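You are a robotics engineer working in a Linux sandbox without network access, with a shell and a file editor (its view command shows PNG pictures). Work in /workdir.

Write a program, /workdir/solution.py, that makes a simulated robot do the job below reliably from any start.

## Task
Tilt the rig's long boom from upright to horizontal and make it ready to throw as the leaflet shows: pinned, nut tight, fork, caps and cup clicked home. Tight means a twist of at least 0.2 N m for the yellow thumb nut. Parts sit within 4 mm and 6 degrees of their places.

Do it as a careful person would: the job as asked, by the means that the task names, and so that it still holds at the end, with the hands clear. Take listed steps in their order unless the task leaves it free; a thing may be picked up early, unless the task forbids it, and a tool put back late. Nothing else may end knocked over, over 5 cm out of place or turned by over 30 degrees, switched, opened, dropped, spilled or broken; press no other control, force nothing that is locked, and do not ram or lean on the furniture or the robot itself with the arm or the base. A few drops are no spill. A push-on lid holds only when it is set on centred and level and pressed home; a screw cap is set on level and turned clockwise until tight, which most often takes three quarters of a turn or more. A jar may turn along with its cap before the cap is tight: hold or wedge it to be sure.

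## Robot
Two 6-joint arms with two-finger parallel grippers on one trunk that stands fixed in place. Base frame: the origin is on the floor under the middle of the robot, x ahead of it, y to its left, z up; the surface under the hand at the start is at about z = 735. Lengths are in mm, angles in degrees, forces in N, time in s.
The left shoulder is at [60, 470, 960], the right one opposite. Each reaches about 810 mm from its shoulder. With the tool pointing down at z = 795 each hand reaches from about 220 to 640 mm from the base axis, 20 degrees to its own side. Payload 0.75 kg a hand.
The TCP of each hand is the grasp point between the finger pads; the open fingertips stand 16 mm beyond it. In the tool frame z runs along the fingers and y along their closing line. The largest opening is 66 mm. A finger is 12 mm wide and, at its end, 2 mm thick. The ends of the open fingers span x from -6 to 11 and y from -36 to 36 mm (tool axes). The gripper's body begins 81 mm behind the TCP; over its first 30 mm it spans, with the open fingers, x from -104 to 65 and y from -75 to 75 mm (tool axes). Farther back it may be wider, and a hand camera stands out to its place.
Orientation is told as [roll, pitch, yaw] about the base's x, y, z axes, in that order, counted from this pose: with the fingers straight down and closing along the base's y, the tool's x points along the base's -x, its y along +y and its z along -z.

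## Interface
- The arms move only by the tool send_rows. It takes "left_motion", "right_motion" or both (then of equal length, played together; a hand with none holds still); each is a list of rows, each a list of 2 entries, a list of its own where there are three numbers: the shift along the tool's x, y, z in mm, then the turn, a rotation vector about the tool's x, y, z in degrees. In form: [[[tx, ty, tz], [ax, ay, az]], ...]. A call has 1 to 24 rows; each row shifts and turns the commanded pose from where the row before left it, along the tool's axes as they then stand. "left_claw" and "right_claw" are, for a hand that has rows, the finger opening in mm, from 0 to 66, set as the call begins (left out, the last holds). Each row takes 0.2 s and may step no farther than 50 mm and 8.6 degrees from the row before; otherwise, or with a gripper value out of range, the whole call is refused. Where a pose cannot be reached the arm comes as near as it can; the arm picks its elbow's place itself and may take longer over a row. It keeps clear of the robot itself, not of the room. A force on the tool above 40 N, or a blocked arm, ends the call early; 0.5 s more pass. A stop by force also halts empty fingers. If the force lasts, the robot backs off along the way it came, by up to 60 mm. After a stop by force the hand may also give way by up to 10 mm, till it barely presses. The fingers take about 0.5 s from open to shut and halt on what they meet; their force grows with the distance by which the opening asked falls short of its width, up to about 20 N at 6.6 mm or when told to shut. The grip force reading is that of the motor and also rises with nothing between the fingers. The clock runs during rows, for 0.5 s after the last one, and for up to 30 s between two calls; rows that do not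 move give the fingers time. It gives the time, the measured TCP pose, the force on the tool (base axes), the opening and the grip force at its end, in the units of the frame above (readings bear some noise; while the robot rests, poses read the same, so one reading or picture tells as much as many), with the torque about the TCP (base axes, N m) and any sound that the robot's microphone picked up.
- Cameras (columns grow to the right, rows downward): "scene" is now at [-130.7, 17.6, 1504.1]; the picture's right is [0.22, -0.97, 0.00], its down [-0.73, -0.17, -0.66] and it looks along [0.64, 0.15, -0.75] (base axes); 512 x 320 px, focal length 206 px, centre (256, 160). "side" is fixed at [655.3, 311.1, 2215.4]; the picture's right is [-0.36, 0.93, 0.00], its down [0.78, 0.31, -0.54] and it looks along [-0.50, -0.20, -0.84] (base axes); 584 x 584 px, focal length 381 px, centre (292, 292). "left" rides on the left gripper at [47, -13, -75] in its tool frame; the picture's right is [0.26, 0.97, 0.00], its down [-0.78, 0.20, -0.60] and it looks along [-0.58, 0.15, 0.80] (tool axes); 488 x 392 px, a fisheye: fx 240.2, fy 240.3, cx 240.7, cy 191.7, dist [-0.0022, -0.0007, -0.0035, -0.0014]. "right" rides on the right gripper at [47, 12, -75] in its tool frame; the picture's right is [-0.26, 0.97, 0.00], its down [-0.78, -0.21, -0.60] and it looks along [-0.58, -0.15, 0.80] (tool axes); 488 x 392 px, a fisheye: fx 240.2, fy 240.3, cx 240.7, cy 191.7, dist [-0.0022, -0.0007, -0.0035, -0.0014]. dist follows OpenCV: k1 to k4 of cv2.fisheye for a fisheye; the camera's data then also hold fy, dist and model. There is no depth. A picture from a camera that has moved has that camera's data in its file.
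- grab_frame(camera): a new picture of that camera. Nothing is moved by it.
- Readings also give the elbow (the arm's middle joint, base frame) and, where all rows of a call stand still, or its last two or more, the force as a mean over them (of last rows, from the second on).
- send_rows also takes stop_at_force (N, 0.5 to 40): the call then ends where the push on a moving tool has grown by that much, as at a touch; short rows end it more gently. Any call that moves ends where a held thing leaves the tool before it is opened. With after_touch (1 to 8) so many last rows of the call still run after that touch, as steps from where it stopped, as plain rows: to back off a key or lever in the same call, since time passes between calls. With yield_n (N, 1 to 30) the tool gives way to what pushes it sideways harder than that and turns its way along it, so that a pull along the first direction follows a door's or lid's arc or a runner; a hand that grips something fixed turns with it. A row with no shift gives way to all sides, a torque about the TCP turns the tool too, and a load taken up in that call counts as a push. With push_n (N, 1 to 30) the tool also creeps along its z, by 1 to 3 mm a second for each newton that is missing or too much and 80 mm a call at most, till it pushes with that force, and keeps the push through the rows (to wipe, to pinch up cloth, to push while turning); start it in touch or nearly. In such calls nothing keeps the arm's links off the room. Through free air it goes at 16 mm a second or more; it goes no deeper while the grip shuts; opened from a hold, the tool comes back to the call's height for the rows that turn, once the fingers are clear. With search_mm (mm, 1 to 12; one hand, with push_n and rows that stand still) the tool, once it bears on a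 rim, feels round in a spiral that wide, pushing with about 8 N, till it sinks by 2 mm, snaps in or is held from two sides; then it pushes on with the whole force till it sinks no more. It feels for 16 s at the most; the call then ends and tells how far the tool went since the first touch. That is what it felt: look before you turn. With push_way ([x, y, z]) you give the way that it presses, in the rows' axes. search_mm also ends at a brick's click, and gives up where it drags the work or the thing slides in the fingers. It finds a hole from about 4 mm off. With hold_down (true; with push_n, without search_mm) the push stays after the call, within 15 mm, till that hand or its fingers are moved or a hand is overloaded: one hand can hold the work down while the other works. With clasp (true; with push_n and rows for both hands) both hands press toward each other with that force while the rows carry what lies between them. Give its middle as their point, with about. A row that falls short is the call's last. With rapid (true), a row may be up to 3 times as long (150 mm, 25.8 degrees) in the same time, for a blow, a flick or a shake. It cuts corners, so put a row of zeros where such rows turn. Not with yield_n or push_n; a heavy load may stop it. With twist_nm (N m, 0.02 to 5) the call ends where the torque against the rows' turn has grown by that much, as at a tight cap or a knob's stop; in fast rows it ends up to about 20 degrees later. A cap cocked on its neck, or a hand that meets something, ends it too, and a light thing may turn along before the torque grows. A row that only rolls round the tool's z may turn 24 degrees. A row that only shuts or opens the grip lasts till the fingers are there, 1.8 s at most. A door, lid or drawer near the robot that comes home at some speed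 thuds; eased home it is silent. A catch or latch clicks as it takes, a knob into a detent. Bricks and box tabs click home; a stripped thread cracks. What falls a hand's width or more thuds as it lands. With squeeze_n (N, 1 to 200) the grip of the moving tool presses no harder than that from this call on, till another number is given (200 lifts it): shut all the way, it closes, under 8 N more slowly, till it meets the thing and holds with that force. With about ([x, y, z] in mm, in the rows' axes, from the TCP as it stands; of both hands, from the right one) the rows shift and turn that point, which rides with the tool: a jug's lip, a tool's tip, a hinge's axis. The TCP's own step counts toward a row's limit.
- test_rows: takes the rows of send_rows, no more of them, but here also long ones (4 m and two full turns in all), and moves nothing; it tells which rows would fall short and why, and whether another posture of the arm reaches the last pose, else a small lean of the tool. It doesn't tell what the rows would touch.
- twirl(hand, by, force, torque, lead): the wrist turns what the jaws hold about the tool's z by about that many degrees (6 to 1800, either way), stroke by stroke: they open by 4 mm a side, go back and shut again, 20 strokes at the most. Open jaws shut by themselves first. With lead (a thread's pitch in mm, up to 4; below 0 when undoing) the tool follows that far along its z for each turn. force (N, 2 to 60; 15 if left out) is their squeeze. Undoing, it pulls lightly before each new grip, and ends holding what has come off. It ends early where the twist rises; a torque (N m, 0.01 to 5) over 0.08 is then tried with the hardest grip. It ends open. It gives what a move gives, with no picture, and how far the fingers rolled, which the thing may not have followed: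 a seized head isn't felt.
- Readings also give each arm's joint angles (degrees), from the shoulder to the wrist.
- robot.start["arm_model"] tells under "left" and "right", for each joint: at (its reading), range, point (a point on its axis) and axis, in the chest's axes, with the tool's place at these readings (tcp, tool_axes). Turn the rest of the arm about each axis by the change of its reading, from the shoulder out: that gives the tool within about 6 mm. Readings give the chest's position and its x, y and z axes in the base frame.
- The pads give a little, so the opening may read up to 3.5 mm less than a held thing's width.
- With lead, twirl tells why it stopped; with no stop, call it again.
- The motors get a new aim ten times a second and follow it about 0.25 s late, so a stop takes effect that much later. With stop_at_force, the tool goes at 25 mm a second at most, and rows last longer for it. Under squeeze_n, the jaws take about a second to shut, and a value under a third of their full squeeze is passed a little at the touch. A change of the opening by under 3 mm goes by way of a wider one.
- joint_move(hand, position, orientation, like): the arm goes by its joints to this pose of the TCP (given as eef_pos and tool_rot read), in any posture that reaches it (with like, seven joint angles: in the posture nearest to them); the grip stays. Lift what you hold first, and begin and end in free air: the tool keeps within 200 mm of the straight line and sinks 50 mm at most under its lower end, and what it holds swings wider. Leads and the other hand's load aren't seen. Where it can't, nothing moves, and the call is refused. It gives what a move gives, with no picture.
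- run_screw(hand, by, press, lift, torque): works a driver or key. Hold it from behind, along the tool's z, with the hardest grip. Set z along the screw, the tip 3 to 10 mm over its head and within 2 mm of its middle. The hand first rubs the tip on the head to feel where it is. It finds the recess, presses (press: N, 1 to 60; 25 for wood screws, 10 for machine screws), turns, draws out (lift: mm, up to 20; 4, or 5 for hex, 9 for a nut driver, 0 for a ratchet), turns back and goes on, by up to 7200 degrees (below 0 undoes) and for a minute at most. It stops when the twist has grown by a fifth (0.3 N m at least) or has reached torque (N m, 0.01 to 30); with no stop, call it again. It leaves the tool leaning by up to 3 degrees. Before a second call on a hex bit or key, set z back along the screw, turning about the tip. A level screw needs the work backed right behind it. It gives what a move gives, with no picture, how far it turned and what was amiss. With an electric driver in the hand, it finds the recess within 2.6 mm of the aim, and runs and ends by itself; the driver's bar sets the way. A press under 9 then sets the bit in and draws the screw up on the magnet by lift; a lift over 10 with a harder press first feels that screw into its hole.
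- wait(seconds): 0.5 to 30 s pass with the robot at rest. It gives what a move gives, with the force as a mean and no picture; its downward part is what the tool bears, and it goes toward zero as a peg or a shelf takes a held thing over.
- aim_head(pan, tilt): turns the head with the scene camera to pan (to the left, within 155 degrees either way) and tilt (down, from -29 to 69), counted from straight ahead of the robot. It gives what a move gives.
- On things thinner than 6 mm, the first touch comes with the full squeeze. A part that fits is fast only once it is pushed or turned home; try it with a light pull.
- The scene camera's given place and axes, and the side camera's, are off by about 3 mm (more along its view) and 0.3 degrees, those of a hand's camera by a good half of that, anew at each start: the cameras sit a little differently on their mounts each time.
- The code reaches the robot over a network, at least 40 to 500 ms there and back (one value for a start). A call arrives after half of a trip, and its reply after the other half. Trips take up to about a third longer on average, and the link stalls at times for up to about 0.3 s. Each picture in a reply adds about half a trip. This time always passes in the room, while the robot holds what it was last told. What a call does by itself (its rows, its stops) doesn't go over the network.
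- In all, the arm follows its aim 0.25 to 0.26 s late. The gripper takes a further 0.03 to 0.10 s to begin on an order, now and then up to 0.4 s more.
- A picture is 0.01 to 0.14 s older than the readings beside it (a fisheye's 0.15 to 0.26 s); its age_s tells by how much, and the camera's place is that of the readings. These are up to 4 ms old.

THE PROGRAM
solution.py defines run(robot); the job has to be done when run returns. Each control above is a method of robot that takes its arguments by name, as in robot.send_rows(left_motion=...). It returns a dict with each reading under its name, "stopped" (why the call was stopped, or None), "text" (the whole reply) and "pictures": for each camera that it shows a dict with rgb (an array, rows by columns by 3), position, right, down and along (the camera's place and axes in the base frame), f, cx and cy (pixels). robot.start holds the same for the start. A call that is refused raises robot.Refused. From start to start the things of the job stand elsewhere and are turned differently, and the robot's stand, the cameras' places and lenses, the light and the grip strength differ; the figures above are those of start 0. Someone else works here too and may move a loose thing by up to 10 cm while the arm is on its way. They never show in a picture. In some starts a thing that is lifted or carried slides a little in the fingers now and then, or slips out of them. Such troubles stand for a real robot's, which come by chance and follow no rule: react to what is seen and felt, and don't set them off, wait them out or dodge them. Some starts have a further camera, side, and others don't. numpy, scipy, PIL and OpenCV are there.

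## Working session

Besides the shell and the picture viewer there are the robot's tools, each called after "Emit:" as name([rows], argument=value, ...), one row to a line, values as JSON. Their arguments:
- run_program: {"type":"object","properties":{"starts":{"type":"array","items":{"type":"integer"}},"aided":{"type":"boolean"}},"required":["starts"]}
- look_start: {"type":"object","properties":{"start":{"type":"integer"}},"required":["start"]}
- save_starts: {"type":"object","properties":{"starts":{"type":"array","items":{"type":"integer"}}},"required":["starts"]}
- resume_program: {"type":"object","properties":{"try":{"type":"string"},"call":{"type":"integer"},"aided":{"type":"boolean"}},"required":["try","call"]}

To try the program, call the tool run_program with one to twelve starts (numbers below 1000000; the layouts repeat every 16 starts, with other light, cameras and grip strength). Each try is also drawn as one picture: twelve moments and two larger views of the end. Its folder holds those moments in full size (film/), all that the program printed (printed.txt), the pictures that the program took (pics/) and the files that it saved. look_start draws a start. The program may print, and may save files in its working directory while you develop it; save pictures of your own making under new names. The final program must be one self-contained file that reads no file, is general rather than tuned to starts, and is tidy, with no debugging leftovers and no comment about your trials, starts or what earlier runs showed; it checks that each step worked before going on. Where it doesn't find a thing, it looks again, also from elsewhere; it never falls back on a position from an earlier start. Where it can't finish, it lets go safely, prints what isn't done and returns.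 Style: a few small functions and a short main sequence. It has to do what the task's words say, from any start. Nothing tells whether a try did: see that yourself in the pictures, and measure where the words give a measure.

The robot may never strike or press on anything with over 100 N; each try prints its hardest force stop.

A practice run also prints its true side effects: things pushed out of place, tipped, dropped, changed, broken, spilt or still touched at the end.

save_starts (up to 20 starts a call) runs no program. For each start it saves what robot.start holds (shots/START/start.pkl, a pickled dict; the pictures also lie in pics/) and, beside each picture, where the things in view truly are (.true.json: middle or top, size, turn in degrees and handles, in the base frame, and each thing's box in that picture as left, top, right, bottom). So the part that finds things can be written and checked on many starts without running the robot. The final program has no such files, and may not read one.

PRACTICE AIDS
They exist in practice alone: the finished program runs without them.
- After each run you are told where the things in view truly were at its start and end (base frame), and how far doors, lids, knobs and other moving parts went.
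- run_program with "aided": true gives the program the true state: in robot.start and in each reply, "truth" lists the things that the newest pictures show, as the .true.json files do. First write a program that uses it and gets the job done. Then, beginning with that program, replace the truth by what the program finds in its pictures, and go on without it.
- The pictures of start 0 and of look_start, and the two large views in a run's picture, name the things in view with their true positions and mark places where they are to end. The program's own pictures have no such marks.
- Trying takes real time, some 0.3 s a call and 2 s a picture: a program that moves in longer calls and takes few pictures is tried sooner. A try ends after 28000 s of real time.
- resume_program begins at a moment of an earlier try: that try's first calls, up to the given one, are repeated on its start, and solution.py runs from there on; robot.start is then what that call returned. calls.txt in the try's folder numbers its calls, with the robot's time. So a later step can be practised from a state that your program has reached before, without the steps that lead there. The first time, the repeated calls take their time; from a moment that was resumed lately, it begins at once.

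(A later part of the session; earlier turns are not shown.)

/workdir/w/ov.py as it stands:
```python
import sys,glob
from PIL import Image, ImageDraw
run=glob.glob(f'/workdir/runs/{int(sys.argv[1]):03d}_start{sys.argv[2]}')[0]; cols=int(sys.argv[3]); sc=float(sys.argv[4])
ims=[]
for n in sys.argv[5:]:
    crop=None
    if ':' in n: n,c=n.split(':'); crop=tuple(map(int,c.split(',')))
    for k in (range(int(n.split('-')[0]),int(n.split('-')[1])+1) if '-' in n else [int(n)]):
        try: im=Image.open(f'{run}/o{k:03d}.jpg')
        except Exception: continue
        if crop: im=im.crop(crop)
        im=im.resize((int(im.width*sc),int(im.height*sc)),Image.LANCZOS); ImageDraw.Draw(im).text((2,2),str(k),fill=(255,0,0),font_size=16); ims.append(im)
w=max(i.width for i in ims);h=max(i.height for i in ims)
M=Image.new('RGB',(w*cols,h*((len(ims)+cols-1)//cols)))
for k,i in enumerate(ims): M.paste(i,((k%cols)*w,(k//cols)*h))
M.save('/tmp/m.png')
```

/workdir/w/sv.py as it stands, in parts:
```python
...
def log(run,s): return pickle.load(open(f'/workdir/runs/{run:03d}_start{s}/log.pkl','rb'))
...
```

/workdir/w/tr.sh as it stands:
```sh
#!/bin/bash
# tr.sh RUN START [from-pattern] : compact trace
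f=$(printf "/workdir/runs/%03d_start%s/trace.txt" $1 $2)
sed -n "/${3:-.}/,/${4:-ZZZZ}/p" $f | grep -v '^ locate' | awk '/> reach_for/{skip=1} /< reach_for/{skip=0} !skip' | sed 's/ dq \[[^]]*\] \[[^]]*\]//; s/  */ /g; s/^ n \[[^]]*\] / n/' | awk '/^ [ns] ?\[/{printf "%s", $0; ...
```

Emit:
run_program(starts=[0,3,1,4])

```text
start 0: the program ran to its end; ended at 1177 s after 707 calls; force stops 0; side effects: none; picture: runs/022_start0/film.png
truly, at the start (base frame, mm): trigger pin middle [543.0, -321.0, 744.0], turned -45.0 degrees; boom extension middle [346.0, -175.0, 744.0], turned 34.0 degrees; throwing ball middle [413.0, -18.0, 761.0], turned -84.0 degrees; counterweight disc middle [484.0, -135.0, 741.0], turned 76.0 degrees; counterweight disc middle [477.0, 223.0, 741.0], turned 48.0 degrees; counterweight disc middle [336.0, 130.0, 741.0], turned -116.0 degrees; fork post middle [541.0, -173.0, 790.0], turned 99.0 degrees; locking cap middle [406.0, 251.0, 742.0], turned -78.0 degrees; locking cap middle [383.0, 203.0, 742.0], turned -135.0 degrees; ball cup middle [317.0, -13.0, 747.0], turned -176.0 degrees; yellow thumb nut middle [434.0, 134.0, 742.0], turned 129.0 degrees; rig boom middle [509.0, 49.0, 875.0], turned to 55.0 degrees (shut -8.0, open 58.0); boom leaflet middle [747.0, 61.0, 868.0], turned -94.0 degrees
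truly, at the end (base frame, mm): trigger pin middle [543.0, -321.0, 744.0], turned -45.0 degrees; boom extension middle [509.0, -142.0, 847.0], turned -90.0 degrees; throwing ball middle [509.0, -212.0, 886.0], turned -140.0 degrees; counterweight disc middle [484.0, -135.0, 741.0], turned 76.0 degrees; counterweight disc middle [477.0, 223.0, 741.0], turned 48.0 degrees; counterweight disc middle [336.0, 130.0, 741.0], turned -116.0 degrees; fork post middle [509.0, -25.0, 801.0], turned 91.0 degrees; locking cap middle [509.0, -109.0, 859.0], turned -46.0 degrees; locking cap middle [623.0, -100.0, 742.0], turned -89.0 degrees; ball cup middle [509.0, -209.0, 858.0], turned 140.0 degrees; yellow thumb nut middle [434.0, 134.0, 742.0], turned 129.0 degrees; rig boom middle [509.0, 27.0, 837.0], turned to -0.1 degrees (shut -8.0, open 58.0); headlamp middle [382.0, 579.0, 750.0], turned -80.0 degrees; boom leaflet middle [747.0, 61.0, 868.0], turned -94.0 degrees; drive motor middle [451.0, 511.0, 752.0], turned -84.0 degrees; receiver block middle [378.0, 645.0, 746.0], turned -86.0 degrees
truly, parts that move: rig boom turns from -8 (shut) to 58 (open) degrees: 55 at the start, -0.3 to 55 on the way, -0.1 at the end
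Beginning again: the right arm stopped: stopped in row 1 (left hand): the held thing left the tool; the commanded pose is now the measured one.

start 3: the program ran to its end; ended at 353 s after 151 calls; force stops 0; side effects: none; picture: runs/022_start3/film.png
truly, at the start (base frame, mm): trigger pin middle [308.0, -15.0, 744.0], turned -88.0 degrees; boom extension middle [290.0, -155.0, 744.0], turned -101.0 degrees; throwing ball middle [324.0, 151.0, 761.0], turned -171.0 degrees; counterweight disc middle [369.0, 51.0, 741.0], turned 36.0 degrees; counterweight disc middle [298.0, 334.0, 741.0], turned -163.0 degrees; counterweight disc middle [433.0, 366.0, 741.0], turned -53.0 degrees; fork post middle [363.0, -31.0, 790.0], turned 3.0 degrees; locking cap middle [402.0, 291.0, 742.0], turned 43.0 degrees; locking cap middle [440.0, 26.0, 742.0], turned -25.0 degrees; ball cup middle [388.0, -324.0, 747.0], turned 167.0 degrees; yellow thumb nut middle [526.0, 233.0, 742.0], turned 151.0 degrees; rig boom middle [459.0, 199.0, 875.0], turned to 55.0 degrees (shut -8.0, open 58.0); green cargo ball middle [513.0, 628.0, 769.0], turned 90.0 degrees; rack post middle [583.0, 641.0, 833.0], turned -90.0 degrees; boom leaflet middle [681.0, 204.0, 868.0], turned -86.0 degrees; drive motor middle [401.0, 661.0, 752.0], turned -84.0 degrees
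truly, at the end (base frame, mm): trigger pin middle [308.0, -15.0, 744.0], turned -88.0 degrees; boom extension middle [290.0, -155.0, 744.0], turned -101.0 degrees; throwing ball middle [324.0, 151.0, 761.0], turned -171.0 degrees; counterweight disc middle [369.0, 51.0, 741.0], turned 36.0 degrees; counterweight disc middle [298.0, 334.0, 741.0], turned -163.0 degrees; counterweight disc middle [433.0, 366.0, 741.0], turned -53.0 degrees; fork post middle [459.0, 125.0, 801.0], turned 89.0 degrees; locking cap middle [278.0, 49.0, 742.0], turned -11.0 degrees; ball cup middle [388.0, -324.0, 747.0], turned 167.0 degrees; yellow thumb nut middle [526.0, 233.0, 742.0], turned 151.0 degrees; rig boom middle [459.0, 177.0, 837.0], turned to -0.1 degrees (shut -8.0, open 58.0); red lead middle [303.0, -430.0, 738.0]; red plug middle [405.0, -482.0, 742.0], turned -90.0 degrees; blue plug middle [407.0, -548.0, 742.0], turned -90.0 degrees; red plug middle [405.0, -378.0, 742.0], turned -90.0 degrees; boom leaflet middle [681.0, 204.0, 868.0], turned -86.0 degrees
truly, parts that move: rig boom turns from -8 (shut) to 58 (open) degrees: 55 at the start, -0.2 to 55 on the way, -0.1 at the end
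Beginning again: there is no room round the cap.
Beginning again: the left arm stopped: out of reach.
Beginning again: the left arm stopped: out of reach.
Beginning again: the left arm stopped: out of reach.

start 1: the program ran to its end; ended at 733 s after 391 calls; force stops 0; side effects: none; picture: runs/022_start1/film.png
truly, at the start (base frame, mm): trigger pin middle [451.0, -122.0, 744.0], turned 5.0 degrees; boom extension middle [326.0, -171.0, 744.0], turned -80.0 degrees; throwing ball middle [316.0, -439.0, 761.0], turned 59.0 degrees; counterweight disc middle [413.0, 73.0, 741.0], turned -61.0 degrees; counterweight disc middle [329.0, 50.0, 741.0], turned 159.0 degrees; counterweight disc middle [494.0, 285.0, 741.0], turned -101.0 degrees; fork post middle [478.0, -208.0, 790.0], turned 18.0 degrees; locking cap middle [425.0, 9.0, 742.0], turned 90.0 degrees; locking cap middle [400.0, -99.0, 742.0], turned -155.0 degrees; ball cup middle [422.0, 164.0, 747.0], turned 83.0 degrees; yellow thumb nut middle [313.0, 277.0, 742.0], turned 28.0 degrees; rig boom middle [509.0, 49.0, 875.0], turned to 55.0 degrees (shut -8.0, open 58.0); red plug middle [455.0, -528.0, 742.0], turned -90.0 degrees
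truly, at the end (base frame, mm): trigger pin middle [501.0, -25.0, 846.0], turned -90.0 degrees; boom extension middle [326.0, -171.0, 744.0], turned -80.0 degrees; throwing ball middle [316.0, -439.0, 761.0], turned 59.0 degrees; counterweight disc middle [509.0, 140.0, 873.0], turned -160.0 degrees; counterweight disc middle [509.0, 140.0, 861.0], turned 140.0 degrees; counterweight disc middle [510.0, 140.0, 849.0], turned -23.0 degrees; fork post middle [509.0, -25.0, 801.0], turned -90.0 degrees; locking cap middle [425.0, 9.0, 742.0], turned 90.0 degrees; locking cap middle [400.0, -99.0, 742.0], turned -155.0 degrees; ball cup middle [422.0, 164.0, 747.0], turned 83.0 degrees; yellow thumb nut middle [509.0, 141.0, 893.0], turned -115.0 degrees; rig boom middle [509.0, 27.0, 838.0], turned to 1.0 degrees (shut -8.0, open 58.0); red lead middle [353.0, -580.0, 738.0]; red plug middle [455.0, -528.0, 742.0], turned -90.0 degrees; red plug middle [455.0, -632.0, 742.0], turned -90.0 degrees; green cargo ball middle [563.0, 478.0, 769.0], turned 90.0 degrees
truly, parts that move: rig boom turns from -8 (shut) to 58 (open) degrees: 55 at the start, -0.2 to 55.3 on the way, 1 at the end
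Beginning again: the disc is not where it was.
Beginning again: the left arm refused: it found no way there; nothing moved.
t: 729.7
left_eef_pos: [509.2, 146.7, 911.8]
left_tool_rot: [1.6, -1.2, 149.7]
left_wrist_force: [-8.1, 7.3, -0.5]
left_wrist_torque: [-0.25, -0.11, -0.03]
left_opening: 24.9
left_grasp_force: 18.6
left_joint angles: [35.1, 46.0, 0.0, 46.7, 1.7, 88.3, -175.3]
left_elbow: [271.6, 324.8, 1127.5]
right_eef_pos: [268.8, -499.4, 1011.0]
right_tool_rot: [0.3, 0.2, -0.2]
right_wrist_force: [-0.9, 0.6, 0.0]
right_wrist_torque: [0.0, 0.02, 0.0]
right_opening: 29.1
right_grasp_force: 0.1
right_joint angles: [-8.3, -27.4, 0.0, 125.7, 0.3, 82.0, -8.2]
right_elbow: [-24.3, -455.6, 1253.3]
chest position: [0.1, 0.2, 960.0]
chest axes: [[1.0, 0.0, 0.0], [0.0, 1.0, 0.0], [0.0, 0.0, 1.0]]
head pan, tilt: [-0.1, 52.0]
fingers rolled: 283.0
strokes: 5
stopped: the arm has no room for the strokes the arm has no room for the strokes
Beginning again: the left arm does not reach.

start 4: the program ran to its end; ended at 713 s after 354 calls; force stops 0; side effects: none; picture: runs/022_start4/film.png
truly, at the start (base frame, mm): trigger pin middle [409.0, -181.0, 744.0], turned -161.0 degrees; boom extension middle [298.0, -64.0, 744.0], turned 69.0 degrees; throwing ball middle [463.0, -412.0, 761.0], turned 90.0 degrees; counterweight disc middle [253.0, 82.0, 741.0], turned 77.0 degrees; counterweight disc middle [404.0, 321.0, 741.0], turned 114.0 degrees; counterweight disc middle [282.0, 302.0, 741.0], turned 59.0 degrees; fork post middle [535.0, -122.0, 790.0], turned -121.0 degrees; locking cap middle [266.0, 173.0, 742.0], turned -64.0 degrees; locking cap middle [402.0, -25.0, 742.0], turned -158.0 degrees; ball cup middle [339.0, 96.0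, 747.0], turned 114.0 degrees; yellow thumb nut middle [366.0, 164.0, 742.0], turned -179.0 degrees; rig boom middle [459.0, 99.0, 875.0], turned to 55.0 degrees (shut -8.0, open 58.0); red plug middle [405.0, -478.0, 742.0], turned -90.0 degrees
truly, at the end (base frame, mm): trigger pin middle [451.0, 25.0, 846.0], turned -90.0 degrees; boom extension middle [298.0, -64.0, 744.0], turned 69.0 degrees; throwing ball middle [463.0, -412.0, 761.0], turned 90.0 degrees; counterweight disc middle [460.0, 190.0, 873.0], turned -179.0 degrees; counterweight disc middle [458.0, 191.0, 849.0], turned 164.0 degrees; counterweight disc middle [458.0, 191.0, 861.0], turned 130.0 degrees; fork post middle [459.0, 25.0, 801.0], turned -90.0 degrees; locking cap middle [266.0, 173.0, 742.0], turned -64.0 degrees; locking cap middle [402.0, -25.0, 742.0], turned -158.0 degrees; ball cup middle [339.0, 96.0, 747.0], turned 114.0 degrees; yellow thumb nut middle [459.0, 191.0, 892.0], turned -56.0 degrees; rig boom middle [459.0, 77.0, 838.0], turned to 1.0 degrees (shut -8.0, open 58.0); red lead middle [303.0, -530.0, 738.0]; red plug middle [405.0, -478.0, 742.0], turned -90.0 degrees; red plug middle [405.0, -582.0, 742.0], turned -90.0 degrees; blue plug middle [407.0, -648.0, 742.0], turned -90.0 degrees
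truly, parts that move: rig boom turns from -8 (shut) to 58 (open) degrees: 55 at the start, -0.2 to 55 on the way, 1 at the end
Beginning again: the disc is not to be seen.
Beginning again: there is no room round the nut.
t: 705.1
left_eef_pos: [459.9, 188.2, 918.3]
left_tool_rot: [0.4, -4.6, -120.9]
left_wrist_force: [-2.5, 1.6, 0.6]
left_mean force: [-2.53, 2.07, -0.28]
left_wrist_torque: [-0.09, -0.14, 0.01]
left_opening: 0.1
left_grasp_force: 5.4
left_joint angles: [33.3, 28.8, 0.0, 76.0, 4.7, 74.6, -88.9]
left_elbow: [224.2, 363.8, 1192.6]
right_eef_pos: [267.3, -499.2, 1008.5]
right_tool_rot: [0.5, 0.4, -0.1]
right_wrist_force: [0.3, 0.2, 0.1]
right_mean force: [-0.06, -0.21, 0.08]
right_wrist_torque: [-0.02, -0.03, 0.05]
right_opening: 29.3
right_grasp_force: 0.1
right_joint angles: [-8.4, -27.5, 0.0, 126.2, 0.4, 81.8, -8.3]
right_elbow: [-22.6, -457.0, 1254.2]
chest position: [-0.0, -0.1, 960.1]
chest axes: [[1.0, 0.0, 0.0], [0.0, 1.0, 0.0], [0.0, 0.0, 1.0]]
head pan, tilt: [0.1, 52.0]
fingers rolled: 361.0
strokes: 6
stopped: the grip shut on nothing the grip shut on nothing
```

```bash
cd /workdir; W=420 w/tr.sh 22 0 '##### cup' | grep -v '^ mv.* o [0-9.]*$' | head -70
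```

```text
##### cup
pick cup right [ 6. 0. 16. -0. -150. -0.] [49. 44. 90. 46. 41. 88.]
< reach_for None 26s
< reach_for None 47s
 s[6] [-0.3 0.4 -0. ] [18.1, -18.7, 8.7] s[12] [-0.8 1.5 0.3] [21.4, -25.5, 10.8] s[18] [-4. 11.8 -5.7] [0.0, 0.6, 27.7]
look right 6.3s [ 21. 23. 98. 34. 39. 125.] 
 feel 51 [ 0.8 -0.3 0.9 1.3 0.3 1.2] 58/2469 60/2469 
 refit extension [-0.4 2.2 0.1 -0.1 -0. -0.9] 0.84 0.57 30
 s[0] [ 4.4 -9.4 46.1] [5.0, -2.8, -2.2]
!!! Beginning again: the right arm stopped: stopped in row 1 (left hand): the held thing left the tool; the commanded pose is now the measured one.
 s[0] [0.4 0. 0.4] [4.2, 1.5, -4.7]
look left 52 5.3s [-63. 38. 49. 12. 64. -22.] pin* 0.46:1 cup* 0.42:279 dis 0.23:6 dis 0.47:0 dis* 0.43:0 nut 0.78:1 bal 0.70:1
look right 53 4.1s [ 35. 13. 110. -3. 38. 40.] pin 0.46:1 cup* 0.94:279 dis 0.23:6 dis 0.47:0 dis* 0.52:1 nut 0.78:1 bal* 0.70:1
relay cup 3.0 3s
pick cup right [-9. 0. 11. 0. 45. 0.] [12. 59. 66. 37. 87. 45.]
< reach_for None 43s
look right 7.0s [ 60. 58. 57. -29. 98. 142.] bal 0.70:1
 feel 56 [ 0.7 -0.5 3.9 1.3 4.2 1.4] 16/-595 16/-720 
 glide -2 [ 0.7 -0.5 -7.8] rot [-0.1 -0.1 0.1]
 n[-0.5 -0. -4.7] 3 n[-0.2 0.9 -0.3] 4 n[-0.2 0.5 0.5] 5 n[-0.8 -1.4 0.6] 7 n[-1. -1.7 0.6] 7 n[-1. -1.7 0.6] 7
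 glide -> False
 s[0] [0.8 1.6 1.5] [-2.3, -3.2, 0.4]
look right 57 4.5s [ 64. 69. 37. -33. 110. 138.] cup* 0.25:119
< set_down None 62s
look right 58 4.0s [53. 30. 80. -8. 60. 88.] pin 1.00:1 cup* 0.95:119 dis 0.23:6 dis 0.47:0 dis* 0.40:0 nut 0.78:1 bal* 0.70:1
pick cup right [ 7. 0. 15. -0. -135. -0.] [ 30. 39. 106. 73. 47. -127.]
< reach_for None 31s
< reach_for None 80s
 s[6] [-0.5 0.4 3. ] [-1.3, 1.6, -4.7] heard: pop s[12] [-0.3 1. 1.1] [5.5, -8.3, -2.8] s[18] [-0.8 5. -1.4] [0.1, -1.7, 5.0]
look right 8.1s [14. 31. 90. 57. 59. 79.] 
 feel 63 [0.4 0. 0.4 0.2 1.4 0.2] 48/-261 49/-256 
 refit extension [ 0.9 -2. -0. 0.1 -0. -0. ] 0.89 0.39 20
look right 6.8s [14. 31. 91. 55. 58. 80.] 
 feel 64 [0.3 0. 0.4 0.3 1.3 0.2] 49/-462 49/-463 
 refit extension [ 0.3 -0.7 -0. 0. -0. -0.2] 1.03 0.45 32
 glide 9.4 [ -1.1 -0.6 -18.3] rot [ 0.1 -0. -0.2]
 n[ -0.2 -0.6 -15.8] 3 n[ 0.4 -0.1 -12.2] 3 n[ 0.3 0.1 -10.7] 3 n[ 0.2 0.3 -9. ] 3 n[ 0. 0.3 -7.2] 2 n[ 0. -0. -5.7] 3 n[ 0.4 -0.6 -4.9] 5
 glide -> True
 glide 1.5 [ 0. 0. -4.9] rot [-0.1 -0.3 -0. ]
 n[-0.4 -0.2 -3.9] 6 n[-0.4 -0.4 -3.4] 7 n[-0.7 -0.5 -3.4] 6 n[-1.4 -0.8 -3. ] 6 n[-1.6 -1.7 -1.2] 6
 glide -> True
< enter [-1.2 -2.3 -1.2] 34s
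 s[4] [-2.5 -0.6 -3.6] [5.6, 5.0, 7.0] s[6] [-0.9 -1.1 -3.7] [8.5, 7.9, 8.3]
< press None 7s
 s[0] [1.2 0.2 1. ] [-0.3, -0.5, 0.8]
 s[0] [ 5.4 -6.6 47.1] [-0.9, 1.4, -4.0]
look right 65 5.2s [10. 28. 93. 51. 60. 77.] 
 refit cup [ 0.5 2.9 -4.6 8.9 -0.7 -0. ] 1.10 0.98 72
< reach_for None 25s
 s[4] [-0.3 -0.2 0. ] [-2.8, 1.6, 6.9] s[6] [ 0.2 -0.4 -0.3] [11.8, 13.3, 11.2] s[8] [-0.3 -0.2 -0.2] [9.2, 12.9, 11.2] s[10] [ 0.1 -2.3 -1.8] [9.2, 14.0, 11.2] s[12] [ 1.1 -7.3 -5.9] [5.5, 8.5, 8.3]
< press None 14s
 s[0] [0. 0.2 0. ] [-2.0, -1.1, -4.7]
< reach_for None 21s
 s[4] [-0.8 -0.6 -2.3] [5.0, 6.6, 4.7] s[6] [ 0.2 0.1 -1.3] [13.2, 13.0, 9.9] s[8] [-0.1 -0. -0.2] [5.5, 9.7, 10.5] s[10] [-0.1 -0.2 0.2] [14.3, 17.3, 9.8] s[12] [ 0.3 -4.1 -3.2] [12.2, 13.4, 11.0]
< press None 14s
 s[0] [-0. 0.1 -0.1] [1.5, 0.3, -0.1]
< reach_for None 21s
 s[4] [-0.2 0. -0.3] [-4.2, -1.8, 7.1] s[6] [-0. -0.1 -0.2] [-6.1, -0.5, 5.9] s[8] [-0.2 -0.1 -0.3] [3.6, 6.1, 12.1] s[10] [-0.2 0.1 -0.2] [13.9, 13.3, 14.3] s[12] [-0.4 0.2 -0.1] [5.4, 8.5, 11.9] s[14] [-0.1 0.1 -0.1] [10.5, 12.1, 13.4] s[16] [-0.2 0. -0.1] [17.4, 17.4, 16.3] s[18] [ 0.2 -4.8 -4.4] [15.6, 13.8, 13.5]
< press None 24s
 s[0] [0.2 0.3 0.1] [2.4, 0.4, 2.7]
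== checkpoint p5 call 604
##### ball
pick ball right [ 5. 0. 4. -0. -165. -0.] [ 56. 55. 59. -14. 62. -100.]
< reach_for None 44s
look right 3.1s [ 34. 40. 57. -11. 88. -63.] 
 feel 74 [-0.8 -0.1 0.6 -0.2 -0.1 -0.1] 24/5456 19/5496 
look right 3.1s [ 35. 40. 59. -11. 87. -62.] 
 feel 75 [-0.9 -0. 0.5 -0.2 -0.4 -0.2] 24/5503 21/5548 
 glide 2.5 [ -0.6 -0.9 -20.9] rot [-0. 0.3 -0.5]
 n[ -0.2 -0.2 -19. ] 3 n[ 0.2 -0.1 -17.3] 2 n[ 0.1 1.2 -14.2] 2 n[ 0.1 1.1 -11.1] 1 n[-0. 1. -8.3] 0 n[-0.2 -0.2 -8.3] 2 n[-0.4 -0.5 -7.4] 2 n[-0.4 -0.7 -3.5] -0 n[-0. -0.4 -1.4] 3
```

```bash
cd /workdir; for s in 1 4; do W=330 w/tr.sh 22 $s '##### nut' | grep -v '^ mv.* o [0-9.]*$\|^left_\|^right_\|^chest\|^head' | head -30; echo; done; grep -h -B1 'heard: snap' runs/019_start*/trace.txt runs/022_start*/trace.txt | cut -c1-90 | tr -s ' ' | paste - - - | head -30
```

```text
##### nut
pick nut left [ 0. 0. 20. 0. 180. 0.] [-36. 23. 126. -1. 33. 11.]
< reach_for None 29s
look left 4.1s [ -36. 50. 36. 0. 97. -127.] 
 feel 51 [-1.1 0.3 2.1 -0.6 -2.3 -0.2] 12/775 15/804 
look left 5.8s [ -35. 48. 42. -2. 92. -126.] 
 feel 52 [-1. 0.3 2. -0.5 -1.9 -0.2] 13/829 15/860 
 glide 14.0 [ -0.4 0.7 -21.5] rot [ 0.1 -0.4 -0. ]
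 n[ -0.5 -0.1 -19.7] 3 n[ 0.3 -0.6 -15.3] 3 n[ -0.5 0.8 -15. ] -3 n[ -0.3 0.8 -15. ] -2 n[ -0.5 0.7 -16.8] -3 n[ 1.1 -0.6 -14.1] 3 n[ 0.3 -0.8 -13.4] 3 n[ 0.3 -0.6 -11.7] 3 n[ -0. -0.3 -11.2] 2 n[ -1. 0.4 -10.1] 3 n[ -1. 0.8 -10.9] -3 n[ -0.6 0.9 -10.9] -1 n[ 0.2 0.1 -9.2] 9
 glide -> True
 glide 1.5 [ 0. 0. -9.2] rot [ 0.4 -0.1 0.1]
 n[-0.1 -0. -9.3] 11
 glide -> False
< enter [ 0.1 0.1 -9.3] 29s
 seek [ 0. -1.9 -3.4] 8s [7.0, -4.7, 6.8] the left tool went since the first touch: [-0.3, 2.1, -5.9] stopped in row 2 (left hand): it sank and bears again, or is held from two sides; the commanded pose is now th
!!! t: 729.7
fingers rolled: 283.0
strokes: 5
stopped: the arm has no room for the strokes the arm has no room for the strokes
< press None 0s
 s[0] [-0.1 -0.2 0.1] [11.9, -7.2, -0.8]
!!! Beginning again: the left arm does not reach.
== checkpoint p9 call 390

##### nut
pick nut left [ 0. 0. 22. 0. 180. 0.] [-44. 35. 101. -4. 43. -21.]
< reach_for None 30s
look left 5.4s [-34. 27. 76. -4. 75. -32.] 
 feel 44 [-1.7 0.2 1.7 -0.4 -4.2 -0.1] 11/1219 15/1241 
look left 4.1s [-33. 30. 74. -7. 78. -30.] 
 feel 45 [-1.5 0.1 1.3 0.4 -2.5 -0. ] 11/1226 14/1250 
look left 6.5s [-33. 28. 76. -5. 76. -31.] 
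 feel 46 [-1.6 0.2 1.3 -0.3 -2.6 -0.1] 12/1226 15/1257 
 glide 14.0 [ 0.1 -1.8 -21.6] rot [ 0.5 0.1 -0. ]
 n[ 0.3 -0.4 -19. ] 3 n[ 0.8 0.1 -15.5] 4 n[ 1.1 -0.1 -13.3] -1 n[ -1. 0.9 -15.2] -1 n[ -0.5 0.2 -14.4] 3 n[ -0.2 -0.2 -13.9] 3 n[ 0.4 -0.4 -12.2] 2 n[ -0.4 -0.3 -11.3] 2 n[-0.8 -0.5 -8.4] 3 n[-0.8 -0.5 -7.8] 2 n[-0.6 -0.6 -7.7] 3 n[-0.4 -0.3 -6.9] 2
 glide -> True
 glide 1.5 [-0. -0.1 -6.9] rot [ 0.6 -0. -0. ]
 n[-0.2 -0.1 -6.6] 10 n[-0.2 -0.1 -6.6] 11
 glide -> False
< enter [-0.6 -0.3 -6.6] 41s
 seek [ 0. -0.4 -6.4] 17s [1.2, -2.0, 1.6] the left tool went since the first touch: [-0.3, 0.4, -0.3]
!!! t: 705.1
fingers rolled: 361.0
strokes: 6
stopped: the grip shut on nothing the grip shut on nothing
< press None 0s
 s[0] [-0. -0.1 0.6] [8.2, -4.7, -0.4]
look left 47 4.2s [-33. 26. 70. -5. 82. 89.] 
 refit nut [-0.5 -1.5 0.8 -0.1 0.2 -0. ] 0.95 0.93 17
== checkpoint p9 call 354

> press	 s[4] [-0.4 -0.5 -2.4] [7.3, 10.3, 4.4] heard: snap	--
> press	 s[4] [-0.6 -0.5 -1.9] [2.2, 6.1, 5.8] heard: snap	--
 s[4] [-0.3 -0.5 -1.9] [3.5, -0.1, 4.8]	 s[6] [ 0.6 0.1 -1.1] [12.6, 8.1, 6.3] heard: snap	--
> press	 s[4] [ 0.1 0.3 -1.1] [8.1, -3.0, 5.5] heard: snap	--
> press	 s[4] [ 0. -0.7 -1.7] [10.2, 9.2, 7.6] heard: snap	--
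> press	 s[4] [-1.1 -0.8 -1. ] [6.1, 3.4, 2.9] heard: snap	--
 glide -> False	 s[8] [-4.7 4. -6. ] [-7.6, 8.5, 5.4] heard: snap	--
 glide -> False	 s[8] [-3.3 2.8 -3.7] [7.9, -7.3, 10.8] heard: snap	--
 glide -> False	 s[8] [-3.2 2.7 -4.5] [6.2, -7.1, 11.6] heard: snap	--
 glide -> False	 s[8] [-3.8 3.5 -4.5] [7.7, -6.7, 11.0] heard: snap	--
 glide -> False	 s[8] [-1.8 4.9 -4.7] [7.9, -6.9, 10.8] heard: snap	--
> press	 s[4] [ 0.3 0.7 -1.6] [11.7, -6.6, 6.8] heard: snap	--
 s[4] [-0.2 0.3 -1.1] [0.6, 1.6, 1.4]	 s[6] [-0.1 0.3 -0.3] [9.9, -6.3, 4.9] heard: snap	--
 s[4] [-0.3 0.9 -0.3] [3.4, 0.3, 3.3]	 s[6] [ 0.1 0.5 -1. ] [13.2, -11.6, 6.5] heard: snap	--
 glide -> False	 s[8] [-1.8 7.1 -6.1] [1.7, -1.6, 5.1] heard: snap	--
> press	 s[4] [-0.7 -0.2 -1.8] [3.7, 6.1, 5.2] heard: snap	--
> press	 s[4] [-0.7 -0.9 -2.6] [5.5, 6.1, 5.5] heard: snap	--
> press	 s[4] [ 0.1 -1.1 -2.4] [9.5, 8.4, 7.4] heard: snap	--
< enter [-0.7 -0.2 -9.5] 20s	 seek [-1.6 -0.2 0.8] 4s [2.8, -1.7, -2.6] the left tool went since the first touch: [0	--
> press	 s[4] [-0.2 -0.8 -2.8] [5.5, 3.2, 8.3] heard: snap	
```

```bash
cd /workdir; W=250 w/tr.sh 22 3 '##### ext' | head -20;  W=300 w/tr.sh 22 4 'checkpoint p1' 'checkpoint p8' | grep -v '^ mv.* o [0-9.]*$\|^ feel\|^ glide\|^look left [0-9.]*s' | head -50
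```

```text
##### extension
!!! Beginning again: the left arm stopped: out of reach.
!!! Beginning again: the left arm stopped: out of reach.
!!! Beginning again: the left arm stopped: out of reach.
== checkpoint p1 call 163
##### disc
pick disc left [ 7. 0. 17. -0. -165. -0.] [-19. 36. 102. -10. 55. -13.]
< reach_for None 26s
 n[ -0.1 0.7 -56.5] 2 n[ 0.2 0.2 -53.7] -0 n[ 0.2 0.3 -51. ] 0 n[ -0.2 0.5 -50.4] 1 n[ -0.3 -0. -48.1] -2 n[ -0.3 0.3 -46.8] 0 n[ -0.9 0.1 -46.4] 3 n[ -1. 0.1 -44.9] 2 n[ -0.5 -0.3 -43.6] 2 n[ 0.2 -0.3 -42.1] 1
 n[ -0.1 0.2 -41.8] 1 n[ -0.5 0.4 -41.6] 1 n[ -1. 0.5 -39.6] -0 n[ -0.4 0.2 -35.3] 3 n[ 0.3 -0.1 -30.7] 3 n[ 0.2 0.3 -28.2] 2 n[ 0.1 0.5 -23.8] 1 n[ -1.1 1. -21.8] 3 n[ -0. 0.7 -17.9] 3 n[ 0.2 0.4 -13.8] 3 n[ 0.3 0. -8.6] 3 n[ 0.3 -0.3 -4.3] 3 n[ 0.2 -0.1 -2.1] 2 n[ 0.1 -0.1 -0.9] 3
< enter [ 0.4 -0.5 -0.9] 37s
< press None 0s
 s[0] [ 0. 0.2 -0.3] [2.7, -2.3, -2.0]
look left 28 3.6s [-24. 32. 75. -20. 78. -63.] 
 refit disc [-0.4 0.5 -2.2 -0.8 -0.3 0.1] 0.95 0.94 32
== checkpoint p6 call 215
##### disc
look left 29 3.1s [-49. 14. 112. -0. 66. -10.] ext 0.43:0 cap 0.55:1 cap 0.60:0 cup 0.87:0 dis* 0.83:0 dis 0.63:1 nut* 0.49:1 bal 0.54:1
pick disc left [ 7. 0. 17. -0. -165. -0.] [-29. 24. 127. -16. 41. -21.]
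< reach_for None 21s
 n[ 0.7 -0.5 -40.9] 1 n[ 0.2 0. -37.6] 2 n[ -0.3 0.4 -37.5] 1 n[ 0.3 -0. -36. ] 2 n[ 0.4 -0.2 -35.7] 1 n[ 0. -0.1 -32.4] 1
 n[ -0.8 -0.1 -30.7] 4 n[ -0.8 -0.2 -26.3] 3 n[ -0.2 -0. -23.1] 3 n[ -0.2 0.1 -19.5] 4 n[ 0.1 0.2 -15.2] 3 n[ -0.3 0.3 -11.1] 3 n[ 0.3 0.3 -7.6] 3 n[ 0.2 0.4 -3.3] 4 n[ 0.6 0.1 -1.2] 3
< enter [ 0.6 0.1 -1.2] 26s
< press None 0s
 s[0] [ 0.1 1. -0.3] [0.9, -1.7, -3.0]
look left 34 2.5s [-25. 24. 86. -21. 66. -92.] 
 refit disc [-0.4 0.9 -1.4 -0.2 -0. -0. ] 1.07 0.95 39
== checkpoint p7 call 258
##### disc
pick disc left [ 7. 0. 17. -0. -165. -0.] [-56. 39. 94. -20. 53. -50.]
< reach_for None 18s
 n[ 0.6 -0.2 -30.5] 3 n[ 0.5 -0. -27.9] 3 n[ 0.7 -0.3 -26.2] 3 n[ 0.3 -0.2 -25.4] 3 n[ 0.2 -0.2 -22.8] 3 n[ -0.2 -0. -22.5] 6 n[ -0.5 -0. -19.6] 4
 n[ 0.2 0.1 -15.5] 3 n[ 0.3 0.3 -9.9] 2 n[ 0.1 0.2 -7. ] 6 n[-0.1 0.8 -6.6] 12 n[-0.3 0.8 -6.4] 17
< enter [-0.8 0.8 -6.4] 33s
 seek [-0.2 0.4 1.7] 4s [-3.3, 1.6, 0.7] the left tool went since the first touch: [-0.1, -0.1, -8.4] stopped in row 2 (left hand): it sank and bears again, or is held from two sides; the commanded pose is now th
< press None 0s
 s[0] [0.1 0.1 0.5] [0.1, -0.7, -5.4]
look left 39 4.8s [ -27. 16. 95. -19. 55. -123.] 
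 refit disc [ 0.6 0.2 -0.9 -0.1 0.4 -0. ] 1.12 0.96 39
== checkpoint p8 call 298
```

```bash
cd /workdir/w; cat > /tmp/a.py <<'E'
from sv import *
for s in (1,4):
    L=log(22,s); i=[k for k,(n,a,r) in enumerate(L) if n=='twirl'][0]
    for n,a,r in L[i-4:i+3]:
        if 't' in r: print(n,r['t'],r['left_eef_pos'],r['left_tool_rot'],r['left_wrist_force'],r['left_wrist_torque'],r['left_opening'],r['left_grasp_force'],[k for k in a if 'motion' not in k])
    print(L[i][2].keys())
L=log(22,3)
for n,a,r in L[-4:]:
    if 't' in r: print(n,r['left_joint angles'],r['text'].split('\n')[-2:], len(a.get('left_motion',[])))
E
python - < /tmp/a.py; tail -12 ../runs/022_start3/trace.txt | cut -c1-220; python ov.py 22 4 2 1.0 46:200,250,800,780 47:200,250,800,780
```

```text
send_rows 686.2 [511.4, 142.4, 912.6] [2.2, 0.6, 91.3] [-4.1, 3.0, -1.5] [-0.11, -0.19, 0.0] 24.4 33.1 []
send_rows 687.3 [510.6, 143.1, 911.0] [2.3, 0.4, 91.3] [11.3, -8.6, 8.8] [0.17, 0.18, -0.03] 24.4 33.0 []
send_rows 688.3 [510.6, 143.2, 911.0] [2.1, 0.6, 91.3] [11.1, -8.0, 11.2] [0.22, 0.18, -0.02] 24.4 33.1 []
send_rows 696.4 [510.4, 145.2, 905.1] [2.0, 0.9, 91.4] [7.0, -4.7, 6.8] [0.16, 0.19, 0.02] 24.4 32.7 ['push_n', 'push_way', 'search_mm']
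twirl 729.7 [509.2, 146.7, 911.8] [1.6, -1.2, 149.7] [-8.1, 7.3, -0.5] [-0.25, -0.11, -0.03] 24.9 18.6 ['hand', 'by', 'force', 'torque', 'lead']
send_rows 730.9 [509.1, 146.5, 911.9] [1.5, -1.2, 149.7] [11.9, -7.2, -0.8] [0.15, 0.3, -0.08] 24.6 32.5 []
send_rows 733.2 [509.0, 146.6, 912.0] [1.6, -1.3, 149.7] [-8.4, 6.2, -2.1] [-0.11, -0.23, 0.03] 36.5 0.0 ['left_claw']
dict_keys(['stopped', 'text', 't', 'left_eef_pos', 'left_tool_rot', 'left_wrist_force', 'left_wrist_torque', 'left_opening', 'left_grasp_force', 'left_joint angles', 'left_elbow', 'right_eef_pos', 'right_tool_rot', 'right_wrist_force', 'right_wrist_torque', 'right_opening', 'right_grasp_force', 'right_joint angles', 'right_elbow', 'chest position', 'chest axes', 'head pan, tilt', 'fingers rolled', 'strokes', 'pictures', 'wall'])
send_rows 624.7 [458.0, 189.3, 909.1] [-4.1, 2.9, -1.0] [7.9, -2.6, 1.5] [0.01, 0.06, -0.01] 24.5 24.2 []
send_rows 625.8 [458.1, 189.4, 908.8] [-4.2, 2.6, -1.0] [10.5, -4.6, 10.2] [0.13, 0.16, -0.1] 24.5 24.2 []
send_rows 627.0 [458.1, 189.4, 908.8] [-4.2, 2.6, -1.0] [5.1, 0.2, 10.4] [0.15, 0.22, -0.04] 24.5 24.4 []
send_rows 644.0 [457.9, 190.1, 908.7] [-5.2, 2.2, -0.8] [1.2, -2.0, 1.6] [0.09, 0.0, 0.0] 24.5 23.7 ['push_n', 'push_way', 'search_mm']
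twirl 705.1 [459.9, 188.2, 918.3] [0.4, -4.6, -120.9] [-2.5, 1.6, 0.6] [-0.09, -0.14, 0.01] 0.1 5.4 ['hand', 'by', 'force', 'torque', 'lead']
send_rows 706.5 [459.9, 188.1, 918.9] [0.5, -4.6, -120.9] [8.2, -4.7, -0.4] [0.07, 0.13, -0.04] 0.1 5.7 []
send_rows 708.2 [459.6, 188.0, 919.4] [0.5, -4.6, -120.9] [2.2, -0.7, -3.1] [-0.06, -0.17, -0.02] 12.1 0.0 ['left_claw']
dict_keys(['stopped', 'text', 't', 'left_eef_pos', 'left_tool_rot', 'left_wrist_force', 'left_mean force', 'left_wrist_torque', 'left_opening', 'left_grasp_force', 'left_joint angles', 'left_elbow', 'right_eef_pos', 'right_tool_rot', 'right_wrist_force', 'right_mean force', 'right_wrist_torque', 'right_opening', 'right_grasp_force', 'right_joint angles', 'right_elbow', 'chest position', 'chest axes', 'head pan, tilt', 'fingers rolled', 'strokes', 'pictures', 'wall'])
send_rows [52.0, 30.3, 0.0, 63.9, -175.3, -53.1, 149.5] ['chest axes: [[1.0, 0.0, 0.0], [0.0, 1.0, 0.0], [0.0, 0.0, 1.0]]', 'head pan, tilt: [0.0, 51.9]'] 17
send_rows [54.6, 30.1, 0.0, 64.1, -175.3, -51.0, 155.6] ['chest axes: [[1.0, 0.0, 0.0], [0.0, 1.0, 0.0], [0.0, 0.0, 1.0]]', 'head pan, tilt: [0.0, 51.9]'] 9
send_rows [56.2, 36.7, 0.0, 55.5, -175.3, -62.6, 173.2] ['chest axes: [[1.0, 0.0, 0.0], [0.0, 1.0, 0.0], [0.0, 0.0, 1.0]]', 'head pan, tilt: [0.0, 51.9]'] 13
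   mv [ -1.4 -10.2  -4.2] miss [ -1.4 -10.5  -4.2] dq [-0.71  0.76 -0.41 -0.71 -1.65  0.01] [-1  1 -1 -1 -1 -1] F [-11.3, 16.7, 15.9] o 15.7 push [-0. -0. -3.]
> let_go
    s[0] [-0.2  0.2  0.4] [4.9, -4.6, 4.1]
   mv [ 2.2 10.2 43.8] miss [-0.  -3.  -0.7] dq [-0.19  0.47 -0.7  -0.11  0.17  0.07] [ 1 -1 -1  1  1 -1] F [-1.2, 0.0, -4.5] o 34.0
< let_go None 9s
 locate 0 [0. 0. 0. 0. 0. 0.] tilt 0.00
look left 22 4.2s [-40.  39.  65. -13.  68.  55.] 
== checkpoint boom call 148
##### extension
!!! Beginning again: the left arm stopped: out of reach.
!!! Beginning again: the left arm stopped: out of reach.
!!! Beginning again: the left arm stopped: out of reach.
```

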